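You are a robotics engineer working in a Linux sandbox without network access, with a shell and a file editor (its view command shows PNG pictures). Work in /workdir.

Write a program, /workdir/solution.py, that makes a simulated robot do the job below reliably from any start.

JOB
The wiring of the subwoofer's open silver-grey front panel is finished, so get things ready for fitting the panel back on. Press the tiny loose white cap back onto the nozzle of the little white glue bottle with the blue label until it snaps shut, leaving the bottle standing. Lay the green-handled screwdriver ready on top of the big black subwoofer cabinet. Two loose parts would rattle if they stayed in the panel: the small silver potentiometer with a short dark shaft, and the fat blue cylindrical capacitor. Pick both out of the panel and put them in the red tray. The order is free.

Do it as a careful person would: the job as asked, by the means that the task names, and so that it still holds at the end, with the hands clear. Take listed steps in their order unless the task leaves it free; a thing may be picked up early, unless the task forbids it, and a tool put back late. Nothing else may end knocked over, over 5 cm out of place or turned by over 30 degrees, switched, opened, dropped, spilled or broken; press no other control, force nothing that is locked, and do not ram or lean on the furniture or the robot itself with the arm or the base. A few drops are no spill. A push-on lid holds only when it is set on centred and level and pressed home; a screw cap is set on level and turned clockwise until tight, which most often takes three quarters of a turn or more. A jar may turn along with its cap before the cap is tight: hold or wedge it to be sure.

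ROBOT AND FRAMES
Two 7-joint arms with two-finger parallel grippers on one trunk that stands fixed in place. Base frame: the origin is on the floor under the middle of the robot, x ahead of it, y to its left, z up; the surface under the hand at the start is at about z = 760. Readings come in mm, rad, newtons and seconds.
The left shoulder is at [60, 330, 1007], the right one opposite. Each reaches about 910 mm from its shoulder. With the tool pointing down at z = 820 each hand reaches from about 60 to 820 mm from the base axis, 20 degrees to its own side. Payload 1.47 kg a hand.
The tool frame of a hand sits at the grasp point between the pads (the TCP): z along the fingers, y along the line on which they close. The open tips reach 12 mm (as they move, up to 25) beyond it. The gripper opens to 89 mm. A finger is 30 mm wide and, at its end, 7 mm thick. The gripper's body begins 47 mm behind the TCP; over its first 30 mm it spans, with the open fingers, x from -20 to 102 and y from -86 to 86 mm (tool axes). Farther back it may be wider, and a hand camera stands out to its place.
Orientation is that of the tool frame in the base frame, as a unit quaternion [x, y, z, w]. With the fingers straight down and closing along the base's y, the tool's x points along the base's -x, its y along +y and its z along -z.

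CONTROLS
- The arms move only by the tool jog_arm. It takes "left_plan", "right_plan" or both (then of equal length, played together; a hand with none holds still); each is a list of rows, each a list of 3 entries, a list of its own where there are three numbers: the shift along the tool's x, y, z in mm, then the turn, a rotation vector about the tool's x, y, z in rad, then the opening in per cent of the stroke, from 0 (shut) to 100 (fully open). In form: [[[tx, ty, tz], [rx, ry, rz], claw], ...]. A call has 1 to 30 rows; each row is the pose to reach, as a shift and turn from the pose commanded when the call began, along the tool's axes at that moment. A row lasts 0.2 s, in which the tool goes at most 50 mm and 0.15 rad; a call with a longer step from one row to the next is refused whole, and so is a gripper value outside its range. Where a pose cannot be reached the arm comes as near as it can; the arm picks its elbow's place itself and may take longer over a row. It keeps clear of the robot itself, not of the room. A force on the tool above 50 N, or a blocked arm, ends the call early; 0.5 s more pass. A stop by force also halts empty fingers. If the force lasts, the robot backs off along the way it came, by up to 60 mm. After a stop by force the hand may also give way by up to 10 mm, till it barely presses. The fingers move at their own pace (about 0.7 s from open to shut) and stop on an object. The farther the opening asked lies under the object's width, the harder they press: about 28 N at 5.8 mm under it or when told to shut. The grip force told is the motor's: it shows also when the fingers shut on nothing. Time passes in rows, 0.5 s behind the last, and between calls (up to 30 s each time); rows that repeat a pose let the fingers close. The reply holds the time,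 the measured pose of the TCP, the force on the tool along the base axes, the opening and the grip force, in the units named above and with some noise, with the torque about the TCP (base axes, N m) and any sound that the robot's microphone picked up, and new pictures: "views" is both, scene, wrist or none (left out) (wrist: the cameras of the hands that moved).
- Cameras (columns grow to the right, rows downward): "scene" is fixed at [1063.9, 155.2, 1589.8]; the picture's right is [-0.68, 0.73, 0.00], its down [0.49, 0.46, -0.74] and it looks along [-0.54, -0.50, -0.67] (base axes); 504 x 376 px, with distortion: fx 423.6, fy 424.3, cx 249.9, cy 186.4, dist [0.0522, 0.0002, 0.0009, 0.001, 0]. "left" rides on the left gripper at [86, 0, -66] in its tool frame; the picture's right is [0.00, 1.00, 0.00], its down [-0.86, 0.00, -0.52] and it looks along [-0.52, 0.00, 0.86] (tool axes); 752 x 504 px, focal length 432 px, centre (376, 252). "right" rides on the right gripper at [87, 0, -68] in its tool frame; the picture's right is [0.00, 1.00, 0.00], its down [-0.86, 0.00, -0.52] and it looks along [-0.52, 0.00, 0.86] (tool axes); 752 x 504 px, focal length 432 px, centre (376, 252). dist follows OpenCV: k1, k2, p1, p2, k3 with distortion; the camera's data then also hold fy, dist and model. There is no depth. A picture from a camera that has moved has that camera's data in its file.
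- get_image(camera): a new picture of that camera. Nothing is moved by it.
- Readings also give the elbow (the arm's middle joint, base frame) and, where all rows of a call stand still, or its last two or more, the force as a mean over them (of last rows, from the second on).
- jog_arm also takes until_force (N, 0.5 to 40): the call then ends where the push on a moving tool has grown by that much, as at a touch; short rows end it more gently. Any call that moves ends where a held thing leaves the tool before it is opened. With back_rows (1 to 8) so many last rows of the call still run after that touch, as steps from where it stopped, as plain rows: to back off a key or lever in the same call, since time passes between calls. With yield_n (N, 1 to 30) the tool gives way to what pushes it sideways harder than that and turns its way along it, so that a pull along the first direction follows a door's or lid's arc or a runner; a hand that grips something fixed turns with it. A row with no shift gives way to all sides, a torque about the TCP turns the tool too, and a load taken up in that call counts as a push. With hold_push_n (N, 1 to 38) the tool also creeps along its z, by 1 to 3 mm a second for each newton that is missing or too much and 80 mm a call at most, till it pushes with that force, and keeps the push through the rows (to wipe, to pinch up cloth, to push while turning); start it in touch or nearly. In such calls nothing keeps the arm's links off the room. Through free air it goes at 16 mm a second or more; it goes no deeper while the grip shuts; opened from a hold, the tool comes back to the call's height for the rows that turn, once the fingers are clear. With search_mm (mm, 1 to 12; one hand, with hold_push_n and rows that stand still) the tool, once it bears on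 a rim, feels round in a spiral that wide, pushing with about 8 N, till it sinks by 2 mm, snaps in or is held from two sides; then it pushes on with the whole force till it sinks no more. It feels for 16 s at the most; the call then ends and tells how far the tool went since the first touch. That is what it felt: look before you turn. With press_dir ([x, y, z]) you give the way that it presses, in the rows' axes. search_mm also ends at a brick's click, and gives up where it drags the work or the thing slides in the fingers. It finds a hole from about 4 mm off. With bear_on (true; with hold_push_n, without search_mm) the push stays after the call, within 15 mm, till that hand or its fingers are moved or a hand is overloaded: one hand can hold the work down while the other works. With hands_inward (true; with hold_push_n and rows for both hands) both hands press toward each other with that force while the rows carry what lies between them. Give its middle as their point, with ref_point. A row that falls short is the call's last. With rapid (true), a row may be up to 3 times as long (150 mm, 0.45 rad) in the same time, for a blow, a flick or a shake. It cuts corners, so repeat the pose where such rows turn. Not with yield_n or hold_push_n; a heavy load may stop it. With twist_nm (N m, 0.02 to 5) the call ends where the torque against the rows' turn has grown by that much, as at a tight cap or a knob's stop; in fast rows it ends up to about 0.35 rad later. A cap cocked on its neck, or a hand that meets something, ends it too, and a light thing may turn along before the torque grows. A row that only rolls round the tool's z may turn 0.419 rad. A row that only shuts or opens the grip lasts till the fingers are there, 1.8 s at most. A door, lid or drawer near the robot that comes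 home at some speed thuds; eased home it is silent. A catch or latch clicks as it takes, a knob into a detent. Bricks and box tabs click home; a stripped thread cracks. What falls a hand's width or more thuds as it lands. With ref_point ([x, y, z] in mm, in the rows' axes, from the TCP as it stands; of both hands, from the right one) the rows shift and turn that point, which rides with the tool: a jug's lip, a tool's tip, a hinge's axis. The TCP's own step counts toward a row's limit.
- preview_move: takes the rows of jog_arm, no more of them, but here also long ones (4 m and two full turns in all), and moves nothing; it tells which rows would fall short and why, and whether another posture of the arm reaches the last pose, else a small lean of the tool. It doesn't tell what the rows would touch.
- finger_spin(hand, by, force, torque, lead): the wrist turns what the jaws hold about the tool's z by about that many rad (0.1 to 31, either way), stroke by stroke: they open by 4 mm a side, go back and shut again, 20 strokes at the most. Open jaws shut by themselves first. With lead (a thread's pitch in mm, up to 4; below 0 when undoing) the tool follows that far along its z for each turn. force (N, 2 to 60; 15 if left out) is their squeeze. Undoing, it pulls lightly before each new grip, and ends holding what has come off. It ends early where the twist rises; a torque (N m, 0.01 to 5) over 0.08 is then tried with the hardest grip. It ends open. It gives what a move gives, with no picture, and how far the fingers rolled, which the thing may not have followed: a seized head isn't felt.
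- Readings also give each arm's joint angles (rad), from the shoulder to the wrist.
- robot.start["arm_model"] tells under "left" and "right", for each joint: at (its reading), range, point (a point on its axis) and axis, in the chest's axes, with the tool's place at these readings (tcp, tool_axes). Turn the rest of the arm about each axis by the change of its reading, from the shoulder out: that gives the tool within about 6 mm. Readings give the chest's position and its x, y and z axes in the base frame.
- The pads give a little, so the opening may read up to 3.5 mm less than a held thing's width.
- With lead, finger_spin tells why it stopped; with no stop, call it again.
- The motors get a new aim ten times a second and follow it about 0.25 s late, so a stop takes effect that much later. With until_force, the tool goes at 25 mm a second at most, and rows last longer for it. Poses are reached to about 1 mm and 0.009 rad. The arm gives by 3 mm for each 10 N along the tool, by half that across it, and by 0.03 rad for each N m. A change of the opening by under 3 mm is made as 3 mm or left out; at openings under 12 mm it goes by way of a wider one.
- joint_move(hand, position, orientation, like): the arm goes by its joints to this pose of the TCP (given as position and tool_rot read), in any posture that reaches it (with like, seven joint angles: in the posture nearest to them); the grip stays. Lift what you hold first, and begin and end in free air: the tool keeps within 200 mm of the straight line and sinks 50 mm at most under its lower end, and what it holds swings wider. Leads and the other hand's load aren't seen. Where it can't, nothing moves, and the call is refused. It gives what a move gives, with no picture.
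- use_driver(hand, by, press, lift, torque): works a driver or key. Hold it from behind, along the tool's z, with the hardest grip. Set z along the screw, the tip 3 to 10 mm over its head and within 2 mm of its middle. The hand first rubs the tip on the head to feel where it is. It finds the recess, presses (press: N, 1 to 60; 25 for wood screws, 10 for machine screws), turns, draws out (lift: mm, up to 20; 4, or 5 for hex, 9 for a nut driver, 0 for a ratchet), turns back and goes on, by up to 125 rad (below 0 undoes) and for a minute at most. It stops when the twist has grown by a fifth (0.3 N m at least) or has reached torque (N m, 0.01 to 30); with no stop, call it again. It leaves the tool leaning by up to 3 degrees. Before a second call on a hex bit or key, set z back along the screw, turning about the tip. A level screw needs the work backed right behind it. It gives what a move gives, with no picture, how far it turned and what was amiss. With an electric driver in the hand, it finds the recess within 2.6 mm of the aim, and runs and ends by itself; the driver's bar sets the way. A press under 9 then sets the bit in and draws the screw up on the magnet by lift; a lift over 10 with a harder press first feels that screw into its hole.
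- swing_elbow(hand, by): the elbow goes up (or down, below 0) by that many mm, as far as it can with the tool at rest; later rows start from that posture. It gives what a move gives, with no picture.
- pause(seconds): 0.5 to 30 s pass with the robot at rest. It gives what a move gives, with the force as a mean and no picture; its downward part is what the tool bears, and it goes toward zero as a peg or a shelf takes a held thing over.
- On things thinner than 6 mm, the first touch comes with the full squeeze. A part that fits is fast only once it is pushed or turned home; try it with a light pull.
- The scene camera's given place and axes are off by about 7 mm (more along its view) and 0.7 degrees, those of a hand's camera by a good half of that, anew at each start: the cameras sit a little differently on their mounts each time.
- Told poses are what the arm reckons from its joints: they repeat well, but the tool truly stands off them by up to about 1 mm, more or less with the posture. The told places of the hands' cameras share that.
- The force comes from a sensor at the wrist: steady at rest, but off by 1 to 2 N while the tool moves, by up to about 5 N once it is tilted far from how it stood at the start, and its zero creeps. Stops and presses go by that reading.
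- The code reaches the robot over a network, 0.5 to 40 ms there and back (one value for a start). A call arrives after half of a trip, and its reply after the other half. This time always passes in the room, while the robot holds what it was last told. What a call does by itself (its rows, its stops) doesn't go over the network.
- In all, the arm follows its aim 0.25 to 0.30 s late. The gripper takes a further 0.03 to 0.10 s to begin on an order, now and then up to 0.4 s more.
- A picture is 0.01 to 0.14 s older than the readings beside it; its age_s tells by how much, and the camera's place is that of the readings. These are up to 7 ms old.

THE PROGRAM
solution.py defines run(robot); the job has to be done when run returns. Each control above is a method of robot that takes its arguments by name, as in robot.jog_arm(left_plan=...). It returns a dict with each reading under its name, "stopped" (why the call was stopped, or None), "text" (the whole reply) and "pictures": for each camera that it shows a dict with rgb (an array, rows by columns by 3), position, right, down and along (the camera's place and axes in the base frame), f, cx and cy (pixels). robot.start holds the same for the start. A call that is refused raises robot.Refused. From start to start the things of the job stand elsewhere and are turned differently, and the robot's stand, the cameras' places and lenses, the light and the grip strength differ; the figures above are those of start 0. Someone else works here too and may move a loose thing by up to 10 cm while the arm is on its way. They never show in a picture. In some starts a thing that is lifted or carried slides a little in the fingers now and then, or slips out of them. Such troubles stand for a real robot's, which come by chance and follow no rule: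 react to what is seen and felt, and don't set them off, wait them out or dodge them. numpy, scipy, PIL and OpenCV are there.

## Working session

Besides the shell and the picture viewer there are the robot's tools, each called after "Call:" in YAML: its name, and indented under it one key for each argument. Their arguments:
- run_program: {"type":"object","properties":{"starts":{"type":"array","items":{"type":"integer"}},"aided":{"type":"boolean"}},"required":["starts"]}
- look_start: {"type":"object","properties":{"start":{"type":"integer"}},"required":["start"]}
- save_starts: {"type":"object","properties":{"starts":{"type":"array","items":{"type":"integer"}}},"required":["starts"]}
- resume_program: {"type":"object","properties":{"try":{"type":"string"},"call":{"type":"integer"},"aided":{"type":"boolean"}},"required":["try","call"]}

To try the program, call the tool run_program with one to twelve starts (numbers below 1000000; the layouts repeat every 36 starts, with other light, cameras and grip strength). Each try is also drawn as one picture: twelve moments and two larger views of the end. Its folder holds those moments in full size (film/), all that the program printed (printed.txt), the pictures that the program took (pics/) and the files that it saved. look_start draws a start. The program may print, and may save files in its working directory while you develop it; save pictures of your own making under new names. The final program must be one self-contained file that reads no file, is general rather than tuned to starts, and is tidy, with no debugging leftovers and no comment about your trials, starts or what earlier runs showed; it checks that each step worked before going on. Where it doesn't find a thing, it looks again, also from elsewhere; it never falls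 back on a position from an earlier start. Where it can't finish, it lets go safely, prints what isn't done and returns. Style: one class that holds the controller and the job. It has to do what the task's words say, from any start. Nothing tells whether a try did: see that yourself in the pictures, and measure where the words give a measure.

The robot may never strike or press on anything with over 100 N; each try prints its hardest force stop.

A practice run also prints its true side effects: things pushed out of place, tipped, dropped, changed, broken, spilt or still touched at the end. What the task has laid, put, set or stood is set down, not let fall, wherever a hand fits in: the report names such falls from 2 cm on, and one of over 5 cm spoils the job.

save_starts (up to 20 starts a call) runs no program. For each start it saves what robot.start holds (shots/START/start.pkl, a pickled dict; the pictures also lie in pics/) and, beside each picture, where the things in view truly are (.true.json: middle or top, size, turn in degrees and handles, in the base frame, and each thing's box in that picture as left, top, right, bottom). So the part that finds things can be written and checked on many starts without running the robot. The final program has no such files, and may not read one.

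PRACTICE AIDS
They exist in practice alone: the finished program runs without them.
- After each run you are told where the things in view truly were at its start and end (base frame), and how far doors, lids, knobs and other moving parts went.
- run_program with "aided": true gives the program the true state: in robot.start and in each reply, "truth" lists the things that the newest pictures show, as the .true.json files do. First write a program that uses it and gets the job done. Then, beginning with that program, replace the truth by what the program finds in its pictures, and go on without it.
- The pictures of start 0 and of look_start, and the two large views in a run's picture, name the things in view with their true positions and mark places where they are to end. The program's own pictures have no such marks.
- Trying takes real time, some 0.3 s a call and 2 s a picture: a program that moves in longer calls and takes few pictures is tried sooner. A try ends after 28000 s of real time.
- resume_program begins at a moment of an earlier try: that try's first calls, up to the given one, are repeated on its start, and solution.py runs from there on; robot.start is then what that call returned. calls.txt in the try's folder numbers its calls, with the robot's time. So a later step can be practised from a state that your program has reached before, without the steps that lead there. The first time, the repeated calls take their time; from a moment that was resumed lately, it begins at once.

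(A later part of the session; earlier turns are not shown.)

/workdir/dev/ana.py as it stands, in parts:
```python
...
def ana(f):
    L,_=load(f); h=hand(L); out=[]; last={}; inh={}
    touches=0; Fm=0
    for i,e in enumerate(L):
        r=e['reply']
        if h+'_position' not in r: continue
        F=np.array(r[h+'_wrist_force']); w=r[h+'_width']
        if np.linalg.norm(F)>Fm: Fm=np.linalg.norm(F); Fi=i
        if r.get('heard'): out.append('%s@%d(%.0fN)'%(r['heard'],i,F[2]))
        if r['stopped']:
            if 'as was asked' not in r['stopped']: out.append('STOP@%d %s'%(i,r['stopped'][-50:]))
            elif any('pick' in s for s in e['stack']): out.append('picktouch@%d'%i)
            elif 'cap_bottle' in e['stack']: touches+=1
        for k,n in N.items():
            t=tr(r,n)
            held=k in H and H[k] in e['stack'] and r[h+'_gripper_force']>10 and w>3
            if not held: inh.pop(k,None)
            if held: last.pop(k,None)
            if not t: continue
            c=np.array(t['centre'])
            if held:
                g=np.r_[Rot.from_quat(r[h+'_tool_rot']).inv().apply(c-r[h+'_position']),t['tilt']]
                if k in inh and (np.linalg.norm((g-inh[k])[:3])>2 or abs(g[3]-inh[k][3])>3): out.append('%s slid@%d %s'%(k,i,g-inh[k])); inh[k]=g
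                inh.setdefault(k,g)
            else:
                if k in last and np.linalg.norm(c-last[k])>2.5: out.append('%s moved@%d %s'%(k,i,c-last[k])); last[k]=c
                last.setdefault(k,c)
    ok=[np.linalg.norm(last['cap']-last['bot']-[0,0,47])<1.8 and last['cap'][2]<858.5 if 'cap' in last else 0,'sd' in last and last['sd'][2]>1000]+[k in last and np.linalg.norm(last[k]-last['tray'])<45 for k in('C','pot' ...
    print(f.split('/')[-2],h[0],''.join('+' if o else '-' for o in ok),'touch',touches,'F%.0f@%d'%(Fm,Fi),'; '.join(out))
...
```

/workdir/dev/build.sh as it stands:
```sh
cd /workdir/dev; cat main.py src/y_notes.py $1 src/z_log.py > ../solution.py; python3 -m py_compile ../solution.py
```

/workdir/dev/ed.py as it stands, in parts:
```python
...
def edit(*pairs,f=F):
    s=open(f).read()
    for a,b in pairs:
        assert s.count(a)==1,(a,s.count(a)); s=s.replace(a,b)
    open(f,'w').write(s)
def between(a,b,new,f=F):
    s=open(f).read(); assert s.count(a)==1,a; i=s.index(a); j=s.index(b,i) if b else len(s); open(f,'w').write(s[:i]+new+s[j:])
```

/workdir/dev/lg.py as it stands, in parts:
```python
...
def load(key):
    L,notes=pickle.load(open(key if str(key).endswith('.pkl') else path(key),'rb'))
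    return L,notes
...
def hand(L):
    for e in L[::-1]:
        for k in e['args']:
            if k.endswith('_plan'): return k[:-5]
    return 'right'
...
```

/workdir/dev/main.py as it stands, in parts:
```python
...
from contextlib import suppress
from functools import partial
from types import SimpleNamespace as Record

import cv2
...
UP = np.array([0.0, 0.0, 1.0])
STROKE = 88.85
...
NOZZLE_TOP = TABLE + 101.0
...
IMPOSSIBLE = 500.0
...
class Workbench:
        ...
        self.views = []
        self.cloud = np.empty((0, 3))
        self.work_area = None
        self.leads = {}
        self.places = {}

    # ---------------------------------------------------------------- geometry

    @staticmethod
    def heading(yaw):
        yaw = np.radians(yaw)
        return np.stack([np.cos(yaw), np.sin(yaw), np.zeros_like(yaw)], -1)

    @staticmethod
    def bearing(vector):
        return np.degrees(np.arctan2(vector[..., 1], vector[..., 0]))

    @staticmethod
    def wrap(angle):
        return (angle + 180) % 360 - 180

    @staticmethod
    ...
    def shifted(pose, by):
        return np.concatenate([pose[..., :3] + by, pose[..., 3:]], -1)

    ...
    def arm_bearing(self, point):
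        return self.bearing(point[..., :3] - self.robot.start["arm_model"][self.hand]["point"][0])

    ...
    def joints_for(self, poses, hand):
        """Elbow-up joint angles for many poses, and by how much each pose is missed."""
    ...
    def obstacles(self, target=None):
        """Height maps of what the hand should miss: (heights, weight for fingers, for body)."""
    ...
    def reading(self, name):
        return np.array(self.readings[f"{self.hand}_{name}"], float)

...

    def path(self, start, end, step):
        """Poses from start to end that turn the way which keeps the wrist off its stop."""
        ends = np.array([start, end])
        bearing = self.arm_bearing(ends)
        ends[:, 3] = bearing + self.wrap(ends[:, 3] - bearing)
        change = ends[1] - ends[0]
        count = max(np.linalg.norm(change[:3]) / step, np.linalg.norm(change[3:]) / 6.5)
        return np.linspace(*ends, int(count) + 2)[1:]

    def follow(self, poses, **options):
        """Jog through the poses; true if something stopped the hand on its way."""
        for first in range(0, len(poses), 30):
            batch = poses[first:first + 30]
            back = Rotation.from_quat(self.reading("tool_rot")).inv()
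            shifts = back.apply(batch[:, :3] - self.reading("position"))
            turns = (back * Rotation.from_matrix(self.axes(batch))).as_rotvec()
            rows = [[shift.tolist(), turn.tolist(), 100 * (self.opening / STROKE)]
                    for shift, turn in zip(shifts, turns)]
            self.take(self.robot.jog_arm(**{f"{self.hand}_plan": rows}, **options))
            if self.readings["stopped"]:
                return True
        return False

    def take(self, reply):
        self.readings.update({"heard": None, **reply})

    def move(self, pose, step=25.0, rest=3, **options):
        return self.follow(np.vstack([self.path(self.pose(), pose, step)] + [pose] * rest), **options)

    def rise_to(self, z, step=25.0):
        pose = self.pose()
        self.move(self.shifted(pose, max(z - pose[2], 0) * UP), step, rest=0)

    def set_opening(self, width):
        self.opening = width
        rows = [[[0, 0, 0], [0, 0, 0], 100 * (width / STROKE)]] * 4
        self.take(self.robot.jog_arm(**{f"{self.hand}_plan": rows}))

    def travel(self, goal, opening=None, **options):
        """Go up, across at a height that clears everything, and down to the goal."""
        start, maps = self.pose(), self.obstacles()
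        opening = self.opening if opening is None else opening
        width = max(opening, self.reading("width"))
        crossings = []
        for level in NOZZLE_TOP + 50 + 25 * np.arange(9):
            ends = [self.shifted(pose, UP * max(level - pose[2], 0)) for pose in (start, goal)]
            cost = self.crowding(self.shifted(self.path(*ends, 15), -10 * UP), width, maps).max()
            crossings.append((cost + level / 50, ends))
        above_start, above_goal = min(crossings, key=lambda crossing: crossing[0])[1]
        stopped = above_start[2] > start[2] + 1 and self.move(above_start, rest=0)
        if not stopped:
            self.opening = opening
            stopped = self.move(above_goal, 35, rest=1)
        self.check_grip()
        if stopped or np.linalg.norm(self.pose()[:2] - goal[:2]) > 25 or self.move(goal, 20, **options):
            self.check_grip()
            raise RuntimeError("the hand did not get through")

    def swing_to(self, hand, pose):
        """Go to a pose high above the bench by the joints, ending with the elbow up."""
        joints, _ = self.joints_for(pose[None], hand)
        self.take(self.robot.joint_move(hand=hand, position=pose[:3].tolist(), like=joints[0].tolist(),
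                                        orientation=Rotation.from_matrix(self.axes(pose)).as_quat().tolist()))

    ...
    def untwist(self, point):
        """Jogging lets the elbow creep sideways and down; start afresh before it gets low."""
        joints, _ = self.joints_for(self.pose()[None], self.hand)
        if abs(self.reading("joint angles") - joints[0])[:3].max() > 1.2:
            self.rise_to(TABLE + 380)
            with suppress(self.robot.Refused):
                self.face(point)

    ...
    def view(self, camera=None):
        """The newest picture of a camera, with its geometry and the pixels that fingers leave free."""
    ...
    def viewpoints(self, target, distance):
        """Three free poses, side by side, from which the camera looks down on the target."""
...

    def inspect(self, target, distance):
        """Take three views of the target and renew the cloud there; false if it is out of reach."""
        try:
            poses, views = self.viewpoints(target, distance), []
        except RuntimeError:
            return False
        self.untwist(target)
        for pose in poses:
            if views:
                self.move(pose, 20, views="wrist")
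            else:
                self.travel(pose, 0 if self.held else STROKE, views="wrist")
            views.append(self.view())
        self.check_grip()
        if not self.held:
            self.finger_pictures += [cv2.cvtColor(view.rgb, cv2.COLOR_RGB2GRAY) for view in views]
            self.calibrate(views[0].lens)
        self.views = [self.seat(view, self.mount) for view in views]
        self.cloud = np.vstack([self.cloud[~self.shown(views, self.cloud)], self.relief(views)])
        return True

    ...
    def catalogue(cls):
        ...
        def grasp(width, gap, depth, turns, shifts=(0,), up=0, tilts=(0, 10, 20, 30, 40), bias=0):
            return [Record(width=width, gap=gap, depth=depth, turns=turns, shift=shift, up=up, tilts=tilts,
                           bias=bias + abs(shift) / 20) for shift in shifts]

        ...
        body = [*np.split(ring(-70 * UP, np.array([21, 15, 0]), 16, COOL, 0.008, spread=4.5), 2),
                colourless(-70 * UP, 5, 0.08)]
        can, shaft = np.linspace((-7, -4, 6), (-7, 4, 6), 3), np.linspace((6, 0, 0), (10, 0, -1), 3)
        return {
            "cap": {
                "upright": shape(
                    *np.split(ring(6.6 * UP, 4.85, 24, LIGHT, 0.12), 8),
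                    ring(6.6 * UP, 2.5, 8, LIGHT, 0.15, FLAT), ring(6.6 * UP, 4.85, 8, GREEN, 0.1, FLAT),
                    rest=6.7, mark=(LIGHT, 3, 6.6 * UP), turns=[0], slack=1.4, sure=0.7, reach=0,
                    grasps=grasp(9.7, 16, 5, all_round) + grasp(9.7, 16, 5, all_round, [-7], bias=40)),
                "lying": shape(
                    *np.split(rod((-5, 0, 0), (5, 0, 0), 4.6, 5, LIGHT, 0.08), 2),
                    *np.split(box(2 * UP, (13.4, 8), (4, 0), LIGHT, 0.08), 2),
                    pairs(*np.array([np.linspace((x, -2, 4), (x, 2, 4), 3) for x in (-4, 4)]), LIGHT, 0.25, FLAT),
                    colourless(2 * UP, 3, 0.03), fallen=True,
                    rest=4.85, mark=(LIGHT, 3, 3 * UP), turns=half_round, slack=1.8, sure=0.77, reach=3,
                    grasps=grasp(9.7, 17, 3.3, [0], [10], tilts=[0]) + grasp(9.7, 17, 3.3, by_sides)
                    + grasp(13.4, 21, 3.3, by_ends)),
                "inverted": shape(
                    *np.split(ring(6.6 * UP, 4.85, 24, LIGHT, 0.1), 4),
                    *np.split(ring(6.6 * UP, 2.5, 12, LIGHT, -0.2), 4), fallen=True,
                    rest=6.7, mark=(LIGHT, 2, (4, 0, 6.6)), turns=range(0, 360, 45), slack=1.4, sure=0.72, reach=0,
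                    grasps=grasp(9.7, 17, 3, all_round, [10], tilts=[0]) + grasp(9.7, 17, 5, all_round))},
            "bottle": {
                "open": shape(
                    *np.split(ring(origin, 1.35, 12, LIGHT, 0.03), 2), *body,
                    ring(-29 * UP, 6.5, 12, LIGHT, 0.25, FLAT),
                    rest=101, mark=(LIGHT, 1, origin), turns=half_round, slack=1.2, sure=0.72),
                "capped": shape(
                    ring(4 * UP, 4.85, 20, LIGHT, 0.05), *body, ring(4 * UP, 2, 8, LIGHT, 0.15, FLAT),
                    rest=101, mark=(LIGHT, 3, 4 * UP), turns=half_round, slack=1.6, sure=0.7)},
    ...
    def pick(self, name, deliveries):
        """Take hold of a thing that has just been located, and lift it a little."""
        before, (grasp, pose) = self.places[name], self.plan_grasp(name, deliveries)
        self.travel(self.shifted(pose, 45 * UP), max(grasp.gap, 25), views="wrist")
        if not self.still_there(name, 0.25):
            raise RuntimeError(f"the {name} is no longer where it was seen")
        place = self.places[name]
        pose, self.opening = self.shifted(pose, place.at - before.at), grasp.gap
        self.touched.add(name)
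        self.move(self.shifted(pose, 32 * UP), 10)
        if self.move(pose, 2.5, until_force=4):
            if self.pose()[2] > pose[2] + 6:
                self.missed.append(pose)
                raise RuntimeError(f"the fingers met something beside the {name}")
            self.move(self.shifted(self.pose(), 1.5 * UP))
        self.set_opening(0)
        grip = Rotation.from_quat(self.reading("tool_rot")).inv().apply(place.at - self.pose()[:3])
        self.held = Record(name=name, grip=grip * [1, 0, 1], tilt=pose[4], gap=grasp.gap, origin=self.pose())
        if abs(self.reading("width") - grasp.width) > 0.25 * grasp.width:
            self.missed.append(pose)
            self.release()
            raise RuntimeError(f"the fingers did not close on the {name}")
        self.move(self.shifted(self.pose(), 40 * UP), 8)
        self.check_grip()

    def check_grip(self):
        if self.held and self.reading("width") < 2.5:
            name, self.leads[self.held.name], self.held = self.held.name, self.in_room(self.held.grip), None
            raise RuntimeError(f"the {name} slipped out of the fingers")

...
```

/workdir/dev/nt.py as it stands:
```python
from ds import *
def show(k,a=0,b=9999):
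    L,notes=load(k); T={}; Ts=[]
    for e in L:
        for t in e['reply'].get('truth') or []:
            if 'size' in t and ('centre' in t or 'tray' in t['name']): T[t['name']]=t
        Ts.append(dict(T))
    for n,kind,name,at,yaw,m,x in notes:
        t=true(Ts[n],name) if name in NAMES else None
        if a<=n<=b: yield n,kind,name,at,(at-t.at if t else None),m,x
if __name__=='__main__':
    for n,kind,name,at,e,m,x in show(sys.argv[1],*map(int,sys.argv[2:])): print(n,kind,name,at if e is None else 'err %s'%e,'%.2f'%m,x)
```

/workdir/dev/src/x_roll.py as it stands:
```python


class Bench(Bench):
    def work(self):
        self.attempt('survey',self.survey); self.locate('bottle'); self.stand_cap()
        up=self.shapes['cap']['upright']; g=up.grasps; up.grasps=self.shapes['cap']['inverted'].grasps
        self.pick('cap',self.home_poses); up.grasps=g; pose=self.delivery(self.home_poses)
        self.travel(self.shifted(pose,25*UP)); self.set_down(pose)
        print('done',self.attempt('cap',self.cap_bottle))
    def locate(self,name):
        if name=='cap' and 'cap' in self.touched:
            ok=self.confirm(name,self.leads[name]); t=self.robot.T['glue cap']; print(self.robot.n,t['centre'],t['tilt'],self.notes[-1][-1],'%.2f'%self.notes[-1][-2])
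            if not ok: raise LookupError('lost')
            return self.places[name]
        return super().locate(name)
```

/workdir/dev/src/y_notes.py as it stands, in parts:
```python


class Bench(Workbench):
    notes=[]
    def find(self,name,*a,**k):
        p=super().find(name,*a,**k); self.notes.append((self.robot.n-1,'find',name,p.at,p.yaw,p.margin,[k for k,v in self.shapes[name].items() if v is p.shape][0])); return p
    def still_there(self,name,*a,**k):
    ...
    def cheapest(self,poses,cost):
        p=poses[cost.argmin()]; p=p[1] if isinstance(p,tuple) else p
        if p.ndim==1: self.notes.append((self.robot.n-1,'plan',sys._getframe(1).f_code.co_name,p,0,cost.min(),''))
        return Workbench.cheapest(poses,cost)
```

```bash
cd /workdir/dev; cp main.py main_v3_wip.py; cat ed.py; python - <<'E'
from ed import *
edit(('''    @staticmethod
    def cheapest(poses, cost):
        if cost.min() >= IMPOSSIBLE:
            raise RuntimeError("no free pose within reach")
        return poses[cost.argmin()]
''','''    def cheapest(self, choices, cost):
        if cost.min() >= IMPOSSIBLE:
            raise self.robot.Refused("no free pose is within reach")
        return choices[cost.argmin()]

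    def path(self, corners, step):
        """Poses from corner to corner that turn the way which keeps the wrist off its stop."""
        corners, legs = np.array(corners), []
        bearing = self.arm_bearing(corners)
        corners[:, 3] = bearing + self.wrap(corners[:, 3] - bearing)
        for start, change in zip(corners, np.diff(corners, axis=0)):
            count = max(np.linalg.norm(change[:3]) / step, np.linalg.norm(change[3:]) / 6.5)
            legs.append(np.linspace(start, start + change, int(count) + 2)[1:])
        return np.vstack(legs)

    def crossing(self, start, goal, width):
        """The corners of the lowest free way from above start to above goal, bent if reach demands it."""
        maps, routes = self.obstacles(), []
        for inward in (0, 100, 200, -100):
            options = []
            for level in NOZZLE_TOP + 50 + 25 * np.arange(9):
                first, last = (self.shifted(pose, UP * max(level - pose[2], 0)) for pose in (start, goal))
                middle = np.median(self.path([first, last], 15), 0)
                corners = first, self.shifted(middle, -inward * self.heading(self.arm_bearing(middle))), last
                crowding = self.crowding(self.shifted(self.path(corners, 15), -10 * UP), width, maps)
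                options.append((crowding.max() + level / 50, corners))
            cost, corners = min(options, key=itemgetter(0))
            miss = self.joints_for(np.vstack([corners[0], self.path(corners, 35)]), self.hand)[1]
            overreach = miss.max() - max(miss[0], miss[-1])
            routes.append((cost + overreach, corners))
            if overreach < 5:
                break
        return min(routes, key=itemgetter(0))[1]
'''),
('from functools import partial\n','from functools import partial\nfrom operator import itemgetter\n'),
('''            if self.pose()[2] > pose[2] + 6:''','''            if self.pose()[2] > pose[2] + grasp.depth - 3:'''),
('''self.move(self.shifted(self.pose(), 1.5 * UP))''','''self.move(self.shifted(self.pose(), UP))'''),
('sure=0.72, reach=0,\n                    grasps=grasp(9.7, 17, 3,','sure=0.7, reach=0,\n                    grasps=grasp(9.7, 17, 3,'),
)
s=open('main.py').read()
a=s.index('    def path(self, start, end, step):'); b=s.index('    def follow(')
s=s[:a]+s[b:]
a=s.index('    def travel('); b=s.index('    def swing_to(')
s=s[:a]+'''    def travel(self, goal, opening=None, **options):
        """Go up, across at a height that clears everything, and down to the goal."""
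        opening = self.opening if opening is None else opening
        first, middle, last = self.crossing(self.pose(), goal, max(opening, self.reading("width")))
        stopped = self.rise_to(first[2])
        if not stopped:
            self.opening = opening
            stopped = self.follow(self.path([self.pose(), middle, last, last], 35))
        self.check_grip()
        if stopped or self.move(goal, 20, **options):
            self.check_grip()
            raise RuntimeError("the hand met something on its way")

'''+s[b:]
a=s.index('    def rise_to('); b=s.index('    def set_opening(')
s=s[:a]+'''    def rise_to(self, z, step=25.0):
        """Go straight up to z, or as far as the arm reaches; true if something stopped the hand."""
        pose = self.pose()
        with suppress(self.robot.Refused):
            return z > pose[2] + 1 and self.move(self.shifted(pose, (z - pose[2]) * UP), step, rest=0)
        return False

'''+s[b:]
a=s.index('    def inspect('); b=s.index('        self.check_grip()\n        if not self.held:\n            self.finger_pictures')
s=s[:a]+'''    def inspect(self, target, distance):
        """Take three views of the target and renew the cloud there; false if it is out of reach."""
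        try:
            first, *others = self.viewpoints(target, distance)
            self.untwist(target)
            self.travel(first, 0 if self.held else STROKE, views="wrist")
            views = [self.view()]
            for pose in others:
                self.move(pose, 20, views="wrist")
                views.append(self.view())
        except self.robot.Refused:
            return False
'''+s[b:]
open('main.py','w').write(s)
edit(('''            if self.readings["stopped"]:
                return True
        return False
''','''            if self.readings["stopped"]:
                return True
            miss = self.pose() - batch[-1]
            if np.linalg.norm(miss[:3]) > 25 or abs(self.wrap(miss[3:])).max() > 8:
                raise self.robot.Refused("the arm does not reach that far")
        return False
'''),('self.path(self.pose(), pose, step)','self.path([self.pose(), pose], step)'))
E
sed -i 's/return Workbench.cheapest(poses,cost)/return super().cheapest(poses,cost)/' src/y_notes.py; sed -n 225,300p main.py
```

```text
F='/workdir/dev/main.py'
def edit(*pairs,f=F):
    s=open(f).read()
    for a,b in pairs:
        assert s.count(a)==1,(a,s.count(a)); s=s.replace(a,b)
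    open(f,'w').write(s)
def between(a,b,new,f=F):
    s=open(f).read(); assert s.count(a)==1,a; i=s.index(a); j=s.index(b,i) if b else len(s); open(f,'w').write(s[:i]+new+s[j:])
            options = []
            for level in NOZZLE_TOP + 50 + 25 * np.arange(9):
                first, last = (self.shifted(pose, UP * max(level - pose[2], 0)) for pose in (start, goal))
                middle = np.median(self.path([first, last], 15), 0)
                corners = first, self.shifted(middle, -inward * self.heading(self.arm_bearing(middle))), last
                crowding = self.crowding(self.shifted(self.path(corners, 15), -10 * UP), width, maps)
                options.append((crowding.max() + level / 50, corners))
            cost, corners = min(options, key=itemgetter(0))
            miss = self.joints_for(np.vstack([corners[0], self.path(corners, 35)]), self.hand)[1]
            overreach = miss.max() - max(miss[0], miss[-1])
            routes.append((cost + overreach, corners))
            if overreach < 5:
                break
        return min(routes, key=itemgetter(0))[1]

    # ---------------------------------------------------------------- moving

    def reading(self, name):
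        return np.array(self.readings[f"{self.hand}_{name}"], float)

    def pose(self):
        x, y, z = Rotation.from_quat(self.reading("tool_rot")).as_matrix().T
        return np.r_[self.reading("position"), self.bearing(y) + 90, np.degrees(np.arctan2(x[2], -z[2]))]

    def in_room(self, in_tool):
        return self.reading("position") + Rotation.from_quat(self.reading("tool_rot")).apply(in_tool)

    def follow(self, poses, **options):
        """Jog through the poses; true if something stopped the hand on its way."""
        for first in range(0, len(poses), 30):
            batch = poses[first:first + 30]
            back = Rotation.from_quat(self.reading("tool_rot")).inv()
            shifts = back.apply(batch[:, :3] - self.reading("position"))
            turns = (back * Rotation.from_matrix(self.axes(batch))).as_rotvec()
            rows = [[shift.tolist(), turn.tolist(), 100 * (self.opening / STROKE)]
                    for shift, turn in zip(shifts, turns)]
            self.take(self.robot.jog_arm(**{f"{self.hand}_plan": rows}, **options))
            if self.readings["stopped"]:
                return True
            miss = self.pose() - batch[-1]
            if np.linalg.norm(miss[:3]) > 25 or abs(self.wrap(miss[3:])).max() > 8:
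                raise self.robot.Refused("the arm does not reach that far")
        return False

    def take(self, reply):
        self.readings.update({"heard": None, **reply})

    def move(self, pose, step=25.0, rest=3, **options):
        return self.follow(np.vstack([self.path([self.pose(), pose], step)] + [pose] * rest), **options)

    def rise_to(self, z, step=25.0):
        """Go straight up to z, or as far as the arm reaches; true if something stopped the hand."""
        pose = self.pose()
        with suppress(self.robot.Refused):
            return z > pose[2] + 1 and self.move(self.shifted(pose, (z - pose[2]) * UP), step, rest=0)
        return False

    def set_opening(self, width):
        self.opening = width
        rows = [[[0, 0, 0], [0, 0, 0], 100 * (width / STROKE)]] * 4
        self.take(self.robot.jog_arm(**{f"{self.hand}_plan": rows}))

    def travel(self, goal, opening=None, **options):
        """Go up, across at a height that clears everything, and down to the goal."""
        opening = self.opening if opening is None else opening
        first, middle, last = self.crossing(self.pose(), goal, max(opening, self.reading("width")))
        stopped = self.rise_to(first[2])
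        if not stopped:
            self.opening = opening
            stopped = self.follow(self.path([self.pose(), middle, last, last], 35))
        self.check_grip()
        if stopped or self.move(goal, 20, **options):
            self.check_grip()
            raise RuntimeError("the hand met something on its way")

    def swing_to(self, hand, pose):
```

```bash
cd /workdir/dev; python - <<'E'
from ed import *
between('    def travel(','    def swing_to(','''    def cross_to(self, goal, opening):
        """Go to above the goal; true if something stopped the hand."""
        first, middle, last = self.crossing(self.pose(), goal, max(opening, self.reading("width")))
        if self.rise_to(first[2]):
            return True
        self.opening = opening
        return self.follow(self.path([self.pose(), middle, last, last], 35))

    def travel(self, goal, opening=None, **options):
        """Go up, across and down to the goal, planning anew if the arm falls short on its way."""
        opening = self.opening if opening is None else opening
        try:
            stopped = self.cross_to(goal, opening)
        except self.robot.Refused:
            stopped = self.cross_to(goal, opening)
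        self.check_grip()
        if stopped or self.move(goal, 20, **options):
            self.check_grip()
            raise RuntimeError("the hand met something on its way")

''')
E
sed -i "s/\[k in last and np.linalg.norm(last\[k\]-last\['tray'\])/[k in last and 'tray' in last and np.linalg.norm(last[k]-last['tray'])/" ana.py; sh build.sh src/x_roll.py && echo built
```

```text
built
```

Call:
run_program:
  starts: [0,1,5,14,22,27]
  aided: true

```text
start 0: the program ran to its end; ended at 212 s after 87 calls; force stops 0; side effects: none; picture: runs/021_start0/film.png
truly, at the start (base frame, mm): instant glue bottle middle [559.0, -505.0, 811.0], turned 118.0 degrees; green screwdriver middle [500.0, -495.0, 774.0], turned -90.0 degrees; subwoofer cabinet middle [823.0, -276.0, 880.0], turned -78.0 degrees; loose potentiometer middle [556.0, -276.0, 783.0], turned -90.0 degrees; red scrap tray top [520.0, 20.0, 763.0], turned -90.0 degrees; blue capacitor middle [544.0, -357.0, 784.0], turned 0.0 degrees; glue cap middle [460.0, -470.0, 766.0], turned -90.0 degrees; red test probe middle [443.0, -531.0, 766.0], turned 90.0 degrees; black test probe middle [458.0, -536.0, 766.0], turned 90.0 degrees; red solder spool middle [542.0, -78.0, 800.0], turned 110.0 degrees; lilac signal wire middle [577.0, -366.0, 796.0]; lilac signal wire middle [582.0, -367.0, 796.0]; lilac signal wire middle [586.0, -368.0, 797.0]; red scrap tray middle [520.0, 20.0, 772.0], turned -90.0 degrees; lilac wire middle [597.0, -334.0, 792.0]
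truly, at the end (base frame, mm): instant glue bottle middle [559.0, -505.0, 811.0], turned 118.0 degrees; green screwdriver middle [500.0, -495.0, 774.0], turned -90.0 degrees; subwoofer cabinet middle [823.0, -276.0, 880.0], turned -78.0 degrees; loose potentiometer middle [556.0, -276.0, 783.0], turned -90.0 degrees; red scrap tray top [520.0, 20.0, 763.0], turned -90.0 degrees; blue capacitor middle [544.0, -357.0, 784.0], turned 0.0 degrees; glue cap middle [559.0, -505.0, 858.0], turned -32.0 degrees; lilac signal wire middle [577.0, -366.0, 796.0]; lilac signal wire middle [582.0, -367.0, 796.0]; lilac signal wire middle [586.0, -368.0, 797.0]; black test probe middle [458.0, -536.0, 766.0], turned 90.0 degrees; red test probe middle [440.0, -531.0, 766.0], turned 89.0 degrees; lilac wire middle [597.0, -334.0, 792.0]; spare player module middle [654.0, -483.0, 769.0], turned -55.0 degrees; silver front panel middle [561.0, -317.0, 785.0], turned -105.0 degrees; red test lead middle [527.0, -616.0, 755.0]
41 [460.0, -470.0, 765.0] 90 lying 0.03
60 [462.0, -475.0, 766.0] 0 upright 0.11
done True

start 1: the program ran to its end; ended at 286 s after 118 calls; force stops 0; side effects: none; picture: runs/021_start1/film.png
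truly, at the start (base frame, mm): instant glue bottle middle [793.0, 65.0, 811.0], turned 138.0 degrees; green screwdriver middle [739.0, 39.0, 774.0], turned -45.0 degrees; subwoofer cabinet middle [812.0, 422.0, 880.0], turned -32.0 degrees; loose potentiometer middle [624.0, 234.0, 783.0], turned -45.0 degrees; red scrap tray top [389.0, 417.0, 763.0], turned -45.0 degrees; blue capacitor middle [672.0, 168.0, 784.0], turned 45.0 degrees; red solder spool middle [474.0, 364.0, 800.0], turned 155.0 degrees
truly, at the end (base frame, mm): instant glue bottle middle [793.0, 65.0, 811.0], turned 138.0 degrees; green screwdriver middle [739.0, 39.0, 774.0], turned -45.0 degrees; subwoofer cabinet middle [812.0, 422.0, 880.0], turned -32.0 degrees; loose potentiometer middle [624.0, 234.0, 783.0], turned -45.0 degrees; red scrap tray top [389.0, 417.0, 763.0], turned -45.0 degrees; blue capacitor middle [672.0, 168.0, 784.0], turned 45.0 degrees; glue cap middle [793.0, 65.0, 858.0], turned 141.0 degrees; lilac signal wire middle [702.0, 185.0, 796.0]; lilac signal wire middle [706.0, 187.0, 796.0]; lilac signal wire middle [710.0, 190.0, 797.0]; black test probe middle [743.0, -23.0, 766.0], turned 130.0 degrees; red test probe middle [726.0, -29.0, 766.0], turned 132.0 degrees; lilac wire end middle [663.0, 181.0, 773.0], turned -121.0 degrees; lilac wire middle [693.0, 222.0, 792.0]; spare player module middle [839.0, 157.0, 769.0], turned -10.0 degrees; silver front panel middle [656.0, 208.0, 785.0], turned -60.0 degrees
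41 [693.0, 30.0, 765.0] 90 lying 0.12
58 [689.0, 26.0, 766.0] 180 inverted 0.14
75 [691.0, 26.0, 765.0] 90 lying 0.12
92 [690.0, 25.0, 766.0] 0 upright 0.14
done True

start 5: the program ran to its end; ended at 322 s after 115 calls; force stops 0; side effects: none; picture: runs/021_start5/film.png
truly, at the start (base frame, mm): instant glue bottle middle [427.0, -474.0, 811.0], turned 54.0 degrees; green screwdriver middle [350.0, -495.0, 774.0], turned -90.0 degrees; subwoofer cabinet middle [673.0, -276.0, 880.0], turned -78.0 degrees; loose potentiometer middle [406.0, -276.0, 783.0], turned -90.0 degrees; red scrap tray top [370.0, 20.0, 763.0], turned -90.0 degrees; blue capacitor middle [394.0, -357.0, 784.0], turned 0.0 degrees; red solder spool middle [392.0, -78.0, 800.0], turned 110.0 degrees; lilac signal wire middle [427.0, -366.0, 796.0]; ribbon cable wire middle [511.0, -275.0, 833.0]; ribbon cable wire middle [507.0, -269.0, 831.0]; lilac signal wire middle [432.0, -367.0, 796.0]; ribbon cable wire middle [510.0, -273.0, 832.0]; ribbon cable wire middle [509.0, -271.0, 831.0]; lilac signal wire middle [436.0, -368.0, 797.0]
truly, at the end (base frame, mm): instant glue bottle middle [427.0, -474.0, 811.0], turned 54.0 degrees; green screwdriver middle [350.0, -495.0, 774.0], turned -90.0 degrees; subwoofer cabinet middle [673.0, -276.0, 880.0], turned -78.0 degrees; loose potentiometer middle [406.0, -276.0, 783.0], turned -90.0 degrees; red scrap tray top [370.0, 20.0, 763.0], turned -90.0 degrees; blue capacitor middle [394.0, -357.0, 784.0], turned 0.0 degrees; glue cap middle [310.0, -475.0, 766.0], turned 86.0 degrees; red test probe middle [286.0, -531.0, 766.0], turned 82.0 degrees; black test probe middle [310.0, -539.0, 766.0], turned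 81.0 degrees; lilac signal wire middle [427.0, -366.0, 796.0]; lilac signal wire middle [432.0, -367.0, 796.0]; lilac signal wire middle [436.0, -368.0, 797.0]; red test lead middle [377.0, -618.0, 753.0]; black test lead middle [371.0, -624.0, 753.0]; lilac wire middle [447.0, -334.0, 792.0]; silver front panel middle [411.0, -317.0, 785.0], turned -105.0 degrees
44 [310.0, -471.0, 765.0] 90 lying 0.08
cap: the fingers met something beside the cap
57 [310.0, -471.0, 765.0] 90 lying 0.07
cap: the fingers met something beside the cap
70 [310.0, -471.0, 765.0] 90 lying 0.08
cap: the fingers met something beside the cap
83 [310.0, -471.0, 765.0] 90 lying 0.08
101 [309.0, -474.0, 766.0] 180 inverted 0.15
cap: the arm does not reach that far
done False

start 14: the program ran to its end; ended at 299 s after 125 calls; force stops 0; side effects: none; picture: runs/021_start14/film.png
truly, at the start (base frame, mm): instant glue bottle middle [783.0, 66.0, 811.0], turned -49.0 degrees; green screwdriver middle [739.0, 39.0, 774.0], turned -45.0 degrees; subwoofer cabinet middle [812.0, 422.0, 880.0], turned -33.0 degrees; loose potentiometer middle [624.0, 233.0, 783.0], turned -45.0 degrees; red scrap tray top [389.0, 417.0, 763.0], turned -45.0 degrees; blue capacitor middle [672.0, 168.0, 784.0], turned 45.0 degrees
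truly, at the end (base frame, mm): instant glue bottle middle [783.0, 66.0, 811.0], turned -49.0 degrees; green screwdriver middle [739.0, 39.0, 774.0], turned -45.0 degrees; subwoofer cabinet middle [812.0, 422.0, 880.0], turned -33.0 degrees; blue capacitor middle [672.0, 168.0, 784.0], turned 45.0 degrees; glue cap middle [783.0, 66.0, 858.0], turned 27.0 degrees; lilac signal wire middle [703.0, 185.0, 796.0]; lilac signal wire middle [706.0, 187.0, 796.0]; lilac signal wire middle [710.0, 189.0, 797.0]; black test probe middle [742.0, -22.0, 766.0], turned 133.0 degrees; red test probe middle [727.0, -29.0, 766.0], turned 132.0 degrees; lilac wire end middle [663.0, 181.0, 773.0], turned -121.0 degrees; lilac wire middle [693.0, 222.0, 792.0]; silver front panel middle [656.0, 208.0, 785.0], turned -60.0 degrees; spare player module middle [839.0, 156.0, 769.0], turned -10.0 degrees; red test lead middle [844.0, -29.0, 755.0]; black test lead middle [844.0, -36.0, 753.0]
41 [691.0, 27.0, 765.0] 90 lying 0.07
58 [690.0, 23.0, 766.0] 180 inverted 0.15
76 [691.0, 26.0, 765.0] 90 lying 0.07
93 [691.0, 26.0, 766.0] 0 upright 0.14
done True

start 22: the program ran to its end; ended at 283 s after 120 calls; force stops 0; side effects: none; picture: runs/021_start22/film.png
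truly, at the start (base frame, mm): instant glue bottle middle [735.0, 154.0, 811.0], turned -36.0 degrees; green screwdriver middle [704.0, 75.0, 774.0], turned -45.0 degrees; subwoofer cabinet middle [777.0, 457.0, 880.0], turned -32.0 degrees; loose potentiometer middle [588.0, 269.0, 783.0], turned -45.0 degrees; red scrap tray top [353.0, 453.0, 763.0], turned -45.0 degrees; blue capacitor middle [637.0, 204.0, 784.0], turned 45.0 degrees
truly, at the end (base frame, mm): instant glue bottle middle [735.0, 153.0, 811.0], turned -36.0 degrees; green screwdriver middle [704.0, 75.0, 774.0], turned -45.0 degrees; subwoofer cabinet middle [777.0, 457.0, 880.0], turned -32.0 degrees; loose potentiometer middle [588.0, 269.0, 783.0], turned -45.0 degrees; blue capacitor middle [637.0, 204.0, 784.0], turned 45.0 degrees; glue cap middle [735.0, 153.0, 858.0], turned -138.0 degrees; lilac signal wire middle [667.0, 220.0, 796.0]; lilac signal wire middle [671.0, 223.0, 796.0]; lilac signal wire middle [675.0, 225.0, 797.0]; lilac wire middle [658.0, 257.0, 792.0]; lilac wire end middle [628.0, 216.0, 773.0], turned -121.0 degrees; silver front panel middle [620.0, 244.0, 785.0], turned -60.0 degrees; spare player module middle [804.0, 192.0, 769.0], turned -10.0 degrees; ribbon cable wire middle [662.0, 344.0, 833.0]; ribbon cable wire middle [660.0, 345.0, 832.0]; ribbon cable wire middle [655.0, 345.0, 831.0]
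40 [657.0, 66.0, 765.0] 90 lying 0.12
57 [654.0, 63.0, 766.0] 180 inverted 0.15
74 [656.0, 66.0, 765.0] 90 lying 0.12
91 [653.0, 64.0, 766.0] 0 upright 0.13
done True

start 27: the program ran to its end; ended at 291 s after 124 calls; force stops 0; side effects: none; picture: runs/021_start27/film.png
truly, at the start (base frame, mm): instant glue bottle middle [805.0, 79.0, 811.0], turned -173.0 degrees; green screwdriver middle [739.0, 39.0, 774.0], turned -45.0 degrees; subwoofer cabinet middle [812.0, 422.0, 880.0], turned -32.0 degrees; loose potentiometer middle [624.0, 234.0, 783.0], turned -45.0 degrees; red scrap tray top [389.0, 417.0, 763.0], turned -45.0 degrees; blue capacitor middle [672.0, 168.0, 784.0], turned 45.0 degrees; red solder spool middle [474.0, 364.0, 800.0], turned 155.0 degrees; red scrap tray middle [389.0, 417.0, 772.0], turned -45.0 degrees
truly, at the end (base frame, mm): instant glue bottle middle [805.0, 79.0, 811.0], turned -173.0 degrees; green screwdriver middle [739.0, 39.0, 774.0], turned -45.0 degrees; subwoofer cabinet middle [812.0, 422.0, 880.0], turned -32.0 degrees; loose potentiometer middle [624.0, 234.0, 783.0], turned -45.0 degrees; red scrap tray top [389.0, 417.0, 763.0], turned -45.0 degrees; blue capacitor middle [672.0, 168.0, 784.0], turned 45.0 degrees; glue cap middle [805.0, 79.0, 858.0], turned -7.0 degrees; lilac signal wire middle [702.0, 185.0, 796.0]; lilac signal wire middle [706.0, 187.0, 796.0]; lilac signal wire middle [710.0, 190.0, 797.0]; black test probe middle [741.0, -22.0, 766.0], turned 133.0 degrees; spare player module middle [839.0, 157.0, 769.0], turned -10.0 degrees; red test probe middle [727.0, -27.0, 766.0], turned 131.0 degrees; lilac wire middle [693.0, 222.0, 792.0]; lilac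 wire end middle [663.0, 181.0, 773.0], turned -121.0 degrees; silver front panel middle [656.0, 208.0, 785.0], turned -60.0 degrees
41 [692.0, 30.0, 765.0] 90 lying 0.12
58 [690.0, 27.0, 766.0] 180 inverted 0.16
76 [690.0, 27.0, 765.0] 90 lying 0.12
93 [689.0, 25.0, 766.0] 0 upright 0.14
done True
```

```bash
cd /workdir/dev; python ana.py 21 | cut -c1-900; python nt.py 21:5 15 115 | cut -c1-160; python - <<'E'
from lg import *
L,_=load('21:5')
for e in L[24:34]+L[100:]:
    r=e['reply']; print(e['n'],e['stack'][-4:-1],r['right_position'],r['right_joint angles'],[l[-100:] for l in r['text'].split('\n') if 'short' in l or 'stopped' in l])
E
```

```text
021_start0 r +--- touch 2 F16@77 cap moved@24 [ 0. -1. 40.]; cap moved@25 [ 0.  0. 83.]; cap moved@27 [  0.   2. -98.]; cap moved@28 [  0.   0. -24.]; rp moved@44 [-3.  0.  1.]; cap slid@48 [ -0.   -0.8   0.5 -63. ]; snap@77(16N)
021_start1 l +--- touch 4 F9@108 bp moved@22 [-1.  0.  4.]; rp moved@22 [-1.  0.  4.]; cap moved@24 [ 0.  0. 41.]; bp moved@24 [ 1.  0. -4.]; rp moved@24 [ 1.  1. -4.]; cap moved@25 [ 0.  0. 82.]; cap moved@26 [ 2. -5.  2.]; cap moved@27 [-3.  4.  0.]; cap moved@28 [   0.    1. -100.]; cap moved@29 [  0.   0. -24.]; bp moved@30 [ 2. -3.  0.]; cap slid@48 [-0.5 -0.2 -0.7 65. ]; cap slid@65 [ -0.5   0.1  -0.5 -65. ]; rp moved@69 [ 2. -2.  0.]; bp moved@78 [ 3. -1.  0.]; cap slid@82 [  0.4  -0.2  -0.5 -66. ]; snap@108(9N)
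021_start5 r ---- touch 1 F2@60 cap moved@27 [ 0.  0. 41.]; cap moved@28 [ 0.  0. 83.]; cap moved@30 [  0.  -1. -98.]; cap moved@31 [  0.   0. -25.]; picktouch@47; bp moved@47 [-5.  1.  5.]; rp moved@47 [-6.  1.  3.]; bp moved@48 [ 3. -2. -5.]; rp moved@48 [-1. -1. -3.]; picktouch@60; bp moved@60 [0. 1. 5.]; bp moved@61 [ 1. -2. -5.]; picktouch@73; bp moved@73 [-1.  2.  5.]; bp moved@74 [ 2. -2. -5.]; cap slid@90 [-0.3 -0.7  0.4 65. ]; cap slid@108 [  0.8  -0.3   0.1 -38. ]; cap moved@111 [  0.   0. -88.]; cap moved@112 [  0.  -1. -35.]
021_start14 l +--- touch 4 F15@113 cap moved@24 [ 0.  0. 40.]; cap moved@25 [-1.  1. 82.]; cap moved@26 [-24.   5.   3.]; cap moved@27 [24. -5.  0.]; cap moved@28 [   1.   -1. -100.]; cap moved@29 [ -1.   0. -24.]; bp moved@30 [ 3. -2.  0.]; cap slid@47 [-0.1 -0.2 -2.   1. ]; cap slid@48 [-0.2 -0.2  0.8 65. ]; rp moved@51 [ 1. -3.  1.]; bp moved@61 [0. 0. 3.]; rp moved@61 [-1.  1.  4.]; bp moved@62 [ 1.  0. -3.]; rp moved@63 [ 0. -1. -5.]; cap slid@65 [  0.4   0.4   0.1 -63. ]; cap slid@83 [  0.2  -0.6  -0.2 -65. ]; rp moved@87 [3. 1. 0.]; snap@113(14N)
021_start22 l +--- touch 4 F15@109 bp moved@22 [-4. -2.  5.]; rp moved@23 [ 0. -3.  1.]; cap moved@24 [ 0.  0. 40.]; bp moved@24 [ 3.  1. -5.]; cap moved@25 [-1. -1. 83.]; cap moved@26 [1. 3. 4.]; cap moved@27 [  -1.    1. -103.]; cap moved@28 [  0.  -1. -23.]; bp moved@43 [-3.  0.  5.]; bp moved@45 [ 3.  0. -5.]; cap slid@47 [-0.4 -0.8 -0.6 64. ]; cap slid@64 [ -3.6  -2.8   1.2 -65. ]; bp moved@77 [-1.  1.  5.]; bp moved@79 [ 3.  0. -5.]; cap slid@81 [ -0.    0.1  -1.  -65. ]; cap slid@98 [-0.3  2.   0.4  0. ]; snap@109(14N)
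021_start27 l +--- touch 4 F13@112 bp moved@22 [-1. -1.  3.]; rp moved@22 [-1.  0.  3.]; cap moved@24 [ 0.  0. 41.]; bp moved@24 [ 1.  1. -3.]; rp moved@24 [ 1.  1. -3.]; cap moved@25 [ 0.  1. 81.]; cap moved@26 [ 3. -6.  3.]; cap moved@27 [-4.  6.  0.]; cap moved@28 [   1.   -1. -101.]; cap moved@29 [  0.   1. -23.]; bp moved@30 [ 3. -3.  0.]; cap slid@48 [ 0.7  0.2  0.1 65. ]; rp moved@61 [ 0. -1.  3.]; rp moved@63 [ 2.  1. -3.]; cap slid@65 [ -1.2   1.9   1.2 -59. ]; cap slid@66 [ 0.3 -0.3 -0.1 -6. ]; cap slid@83 [ -0.2  -0.3   0.2 -65. ]; snap@112(13N)
20 find cap err [-0.4 -0.4  0.3] 0.13 upright
20 plan plan_grasp [ 309.6 -460.4  788.5   90.     0. ] 27.05 
23 still cap err [-0.5  0.2  0.3] 0.12 True
27 plan delivery [ 302.  -483.9  784.5   60.6   65. ] 27.21 
39 find bottle err [-0.3  0.3  0. ] 0.10 open
43 find cap err [-0.  -0.4 -0.5] 0.08 lying
43 plan plan_grasp [ 305.2 -480.2  786.4  241.4    0. ] 45.92 
45 still cap err [ 0.2  1.4 -0.5] 0.02 True
52 find bottle err [-0.2  0.2  0. ] 0.10 open
56 find cap err [-0.3 -0.2 -0.5] 0.07 lying
56 plan plan_grasp [ 304.9 -480.   786.4  241.4    0. ] 58.27 
58 still cap err [ 0.5  1.3 -0.5] 0.03 True
65 find bottle err [-0.3  0.1  0. ] 0.10 open
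69 find cap err [-0.1 -0.1  4.3] 0.08 lying
69 plan plan_grasp [ 305.1 -479.9  791.2  241.6    0. ] 55.48 
71 still cap err [-0.3 -0.1  1.4] 0.02 True
78 find bottle err [-0.3  0.1  0. ] 0.11 open
82 find cap err [-0.2 -0.3 -0.5] 0.08 lying
82 plan plan_grasp [ 314.8 -462.6  786.4   60.1    0. ] 39.51 
84 still cap err [-1.6 -2.1 -0.5] -0.04 True
88 plan delivery [ 309.8 -485.8  784.6   90.6   65. ] 26.71 
100 find cap err [ 0.6 -0.5  0.3] 0.15 inverted
100 plan plan_grasp [ 312.9 -484.   788.5  648.9    0. ] 30.78 
102 still cap err [ 0.5 -0.7  0.3] 0.11 True
106 plan delivery [ 309.8 -485.4  785.7   90.6   65. ] 22.47 
24 ['pick:cap', 'move'] [309.6, -460.0, 820.8] [0.045, -0.442, -0.602, 2.878, -0.403, 0.672, -1.763] []
25 ['pick:cap', 'move'] [309.6, -460.2, 789.3] [0.08, -0.3, -0.651, 2.902, -0.38, 0.508, -1.787] []
26 ['pick:cap'] [309.6, -460.2, 788.2] [0.089, -0.29, -0.656, 2.896, -0.37, 0.513, -1.794] []
27 ['pick:cap', 'move'] [309.6, -460.0, 828.8] [0.04, -0.471, -0.59, 2.869, -0.401, 0.709, -1.759] []
28 ['cross_to', 'rise_to', 'move'] [309.4, -460.0, 911.1] [0.03, -0.689, -0.487, 2.74, -0.353, 1.054, -1.754] []
29 ['travel', 'cross_to'] [302.2, -483.7, 910.6] [0.386, -0.572, -1.559, 2.522, 0.401, 1.292, -2.269] []
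30 ['travel', 'move'] [302.5, -483.9, 809.8] [0.764, -0.726, -2.009, 2.52, 0.264, 1.049, -2.37] []
31 ['set_down', 'move'] [302.0, -484.4, 785.2] [0.836, -0.791, -2.098, 2.498, 0.209, 1.004, -2.377] ["by as much as was asked; the commanded pose now lies on the row's line, as far along as the tool got"]
32 ['set_down', 'release'] [302.0, -484.4, 785.2] [0.836, -0.791, -2.098, 2.498, 0.209, 1.004, -2.377] []
33 ['release', 'rise_to', 'move'] [302.2, -484.3, 824.7] [0.714, -0.71, -1.946, 2.522, 0.265, 1.086, -2.346] []
100 ['confirm:cap', 'inspect', 'move'] [318.6, -402.5, 922.4] [-2.032, -0.286, 2.059, 2.187, 2.902, -1.115, -0.915] []
101 ['pick:cap', 'travel', 'cross_to'] [313.0, -483.7, 911.8] [-1.918, 0.686, 1.81, 2.29, 2.41, -1.161, -1.6] []
102 ['pick:cap', 'travel', 'move'] [313.2, -484.1, 833.4] [-1.77, 0.661, 1.566, 2.395, 2.286, -0.949, -1.517] []
103 ['stand_cap', 'pick:cap', 'move'] [312.1, -484.0, 820.5] [-1.74, 0.661, 1.52, 2.412, 2.258, -0.915, -1.496] []
104 ['stand_cap', 'pick:cap', 'move'] [313.6, -484.6, 788.4] [-1.632, 0.668, 1.389, 2.436, 2.173, -0.841, -1.421] []
105 ['cap_bottle', 'stand_cap', 'pick:cap'] [313.6, -484.6, 788.4] [-1.632, 0.668, 1.389, 2.436, 2.173, -0.841, -1.421] []
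106 ['stand_cap', 'pick:cap', 'move'] [312.9, -483.8, 827.8] [-1.768, 0.658, 1.557, 2.41, 2.271, -0.927, -1.503] []
107 ['cross_to', 'rise_to', 'move'] [313.0, -483.5, 912.3] [-1.915, 0.681, 1.812, 2.29, 2.407, -1.166, -1.593] []
108 ['stand_cap', 'travel', 'cross_to'] [383.6, -529.4, 910.3] [-1.778, 2.007, 2.208, 2.375, 1.639, -1.649, -3.067] ['arm can: row 17 (row 17: joint 6, 7 at its end (1 is at the shoulder); short by 8.0 mm and 0.14 rad)']
109 ['stand_cap', 'travel', 'cross_to'] [382.5, -528.7, 910.6] [-1.782, 2.009, 2.208, 2.381, 1.641, -1.649, -3.063] [' arm can: row 1 (row 1: joint 6, 7 at its end (1 is at the shoulder); short by 5.0 mm and 0.105 rad)']
110 ['let_go', 'travel', 'cross_to'] [314.2, -484.5, 911.7] [-1.824, 0.946, 1.868, 2.327, 2.218, -1.344, -1.381] []
111 ['let_go', 'travel', 'move'] [313.7, -484.5, 823.3] [-1.752, 0.944, 1.637, 2.454, 2.035, -1.14, -1.283] []
112 ['let_go', 'set_down', 'move'] [313.6, -485.2, 788.1] [-1.698, 0.946, 1.52, 2.482, 1.948, -1.063, -1.232] ["by as much as was asked; the commanded pose now lies on the row's line, as far along as the tool got"]
113 ['let_go', 'set_down', 'release'] [313.6, -485.2, 788.1] [-1.698, 0.946, 1.52, 2.482, 1.948, -1.063, -1.232] []
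114 ['release', 'rise_to', 'move'] [313.4, -485.1, 828.1] [-1.761, 0.935, 1.648, 2.447, 2.053, -1.141, -1.297] []
115 ['let_go', 'rise_to', 'move'] [313.5, -484.4, 911.4] [-1.833, 0.925, 1.871, 2.335, 2.222, -1.328, -1.382] []
```

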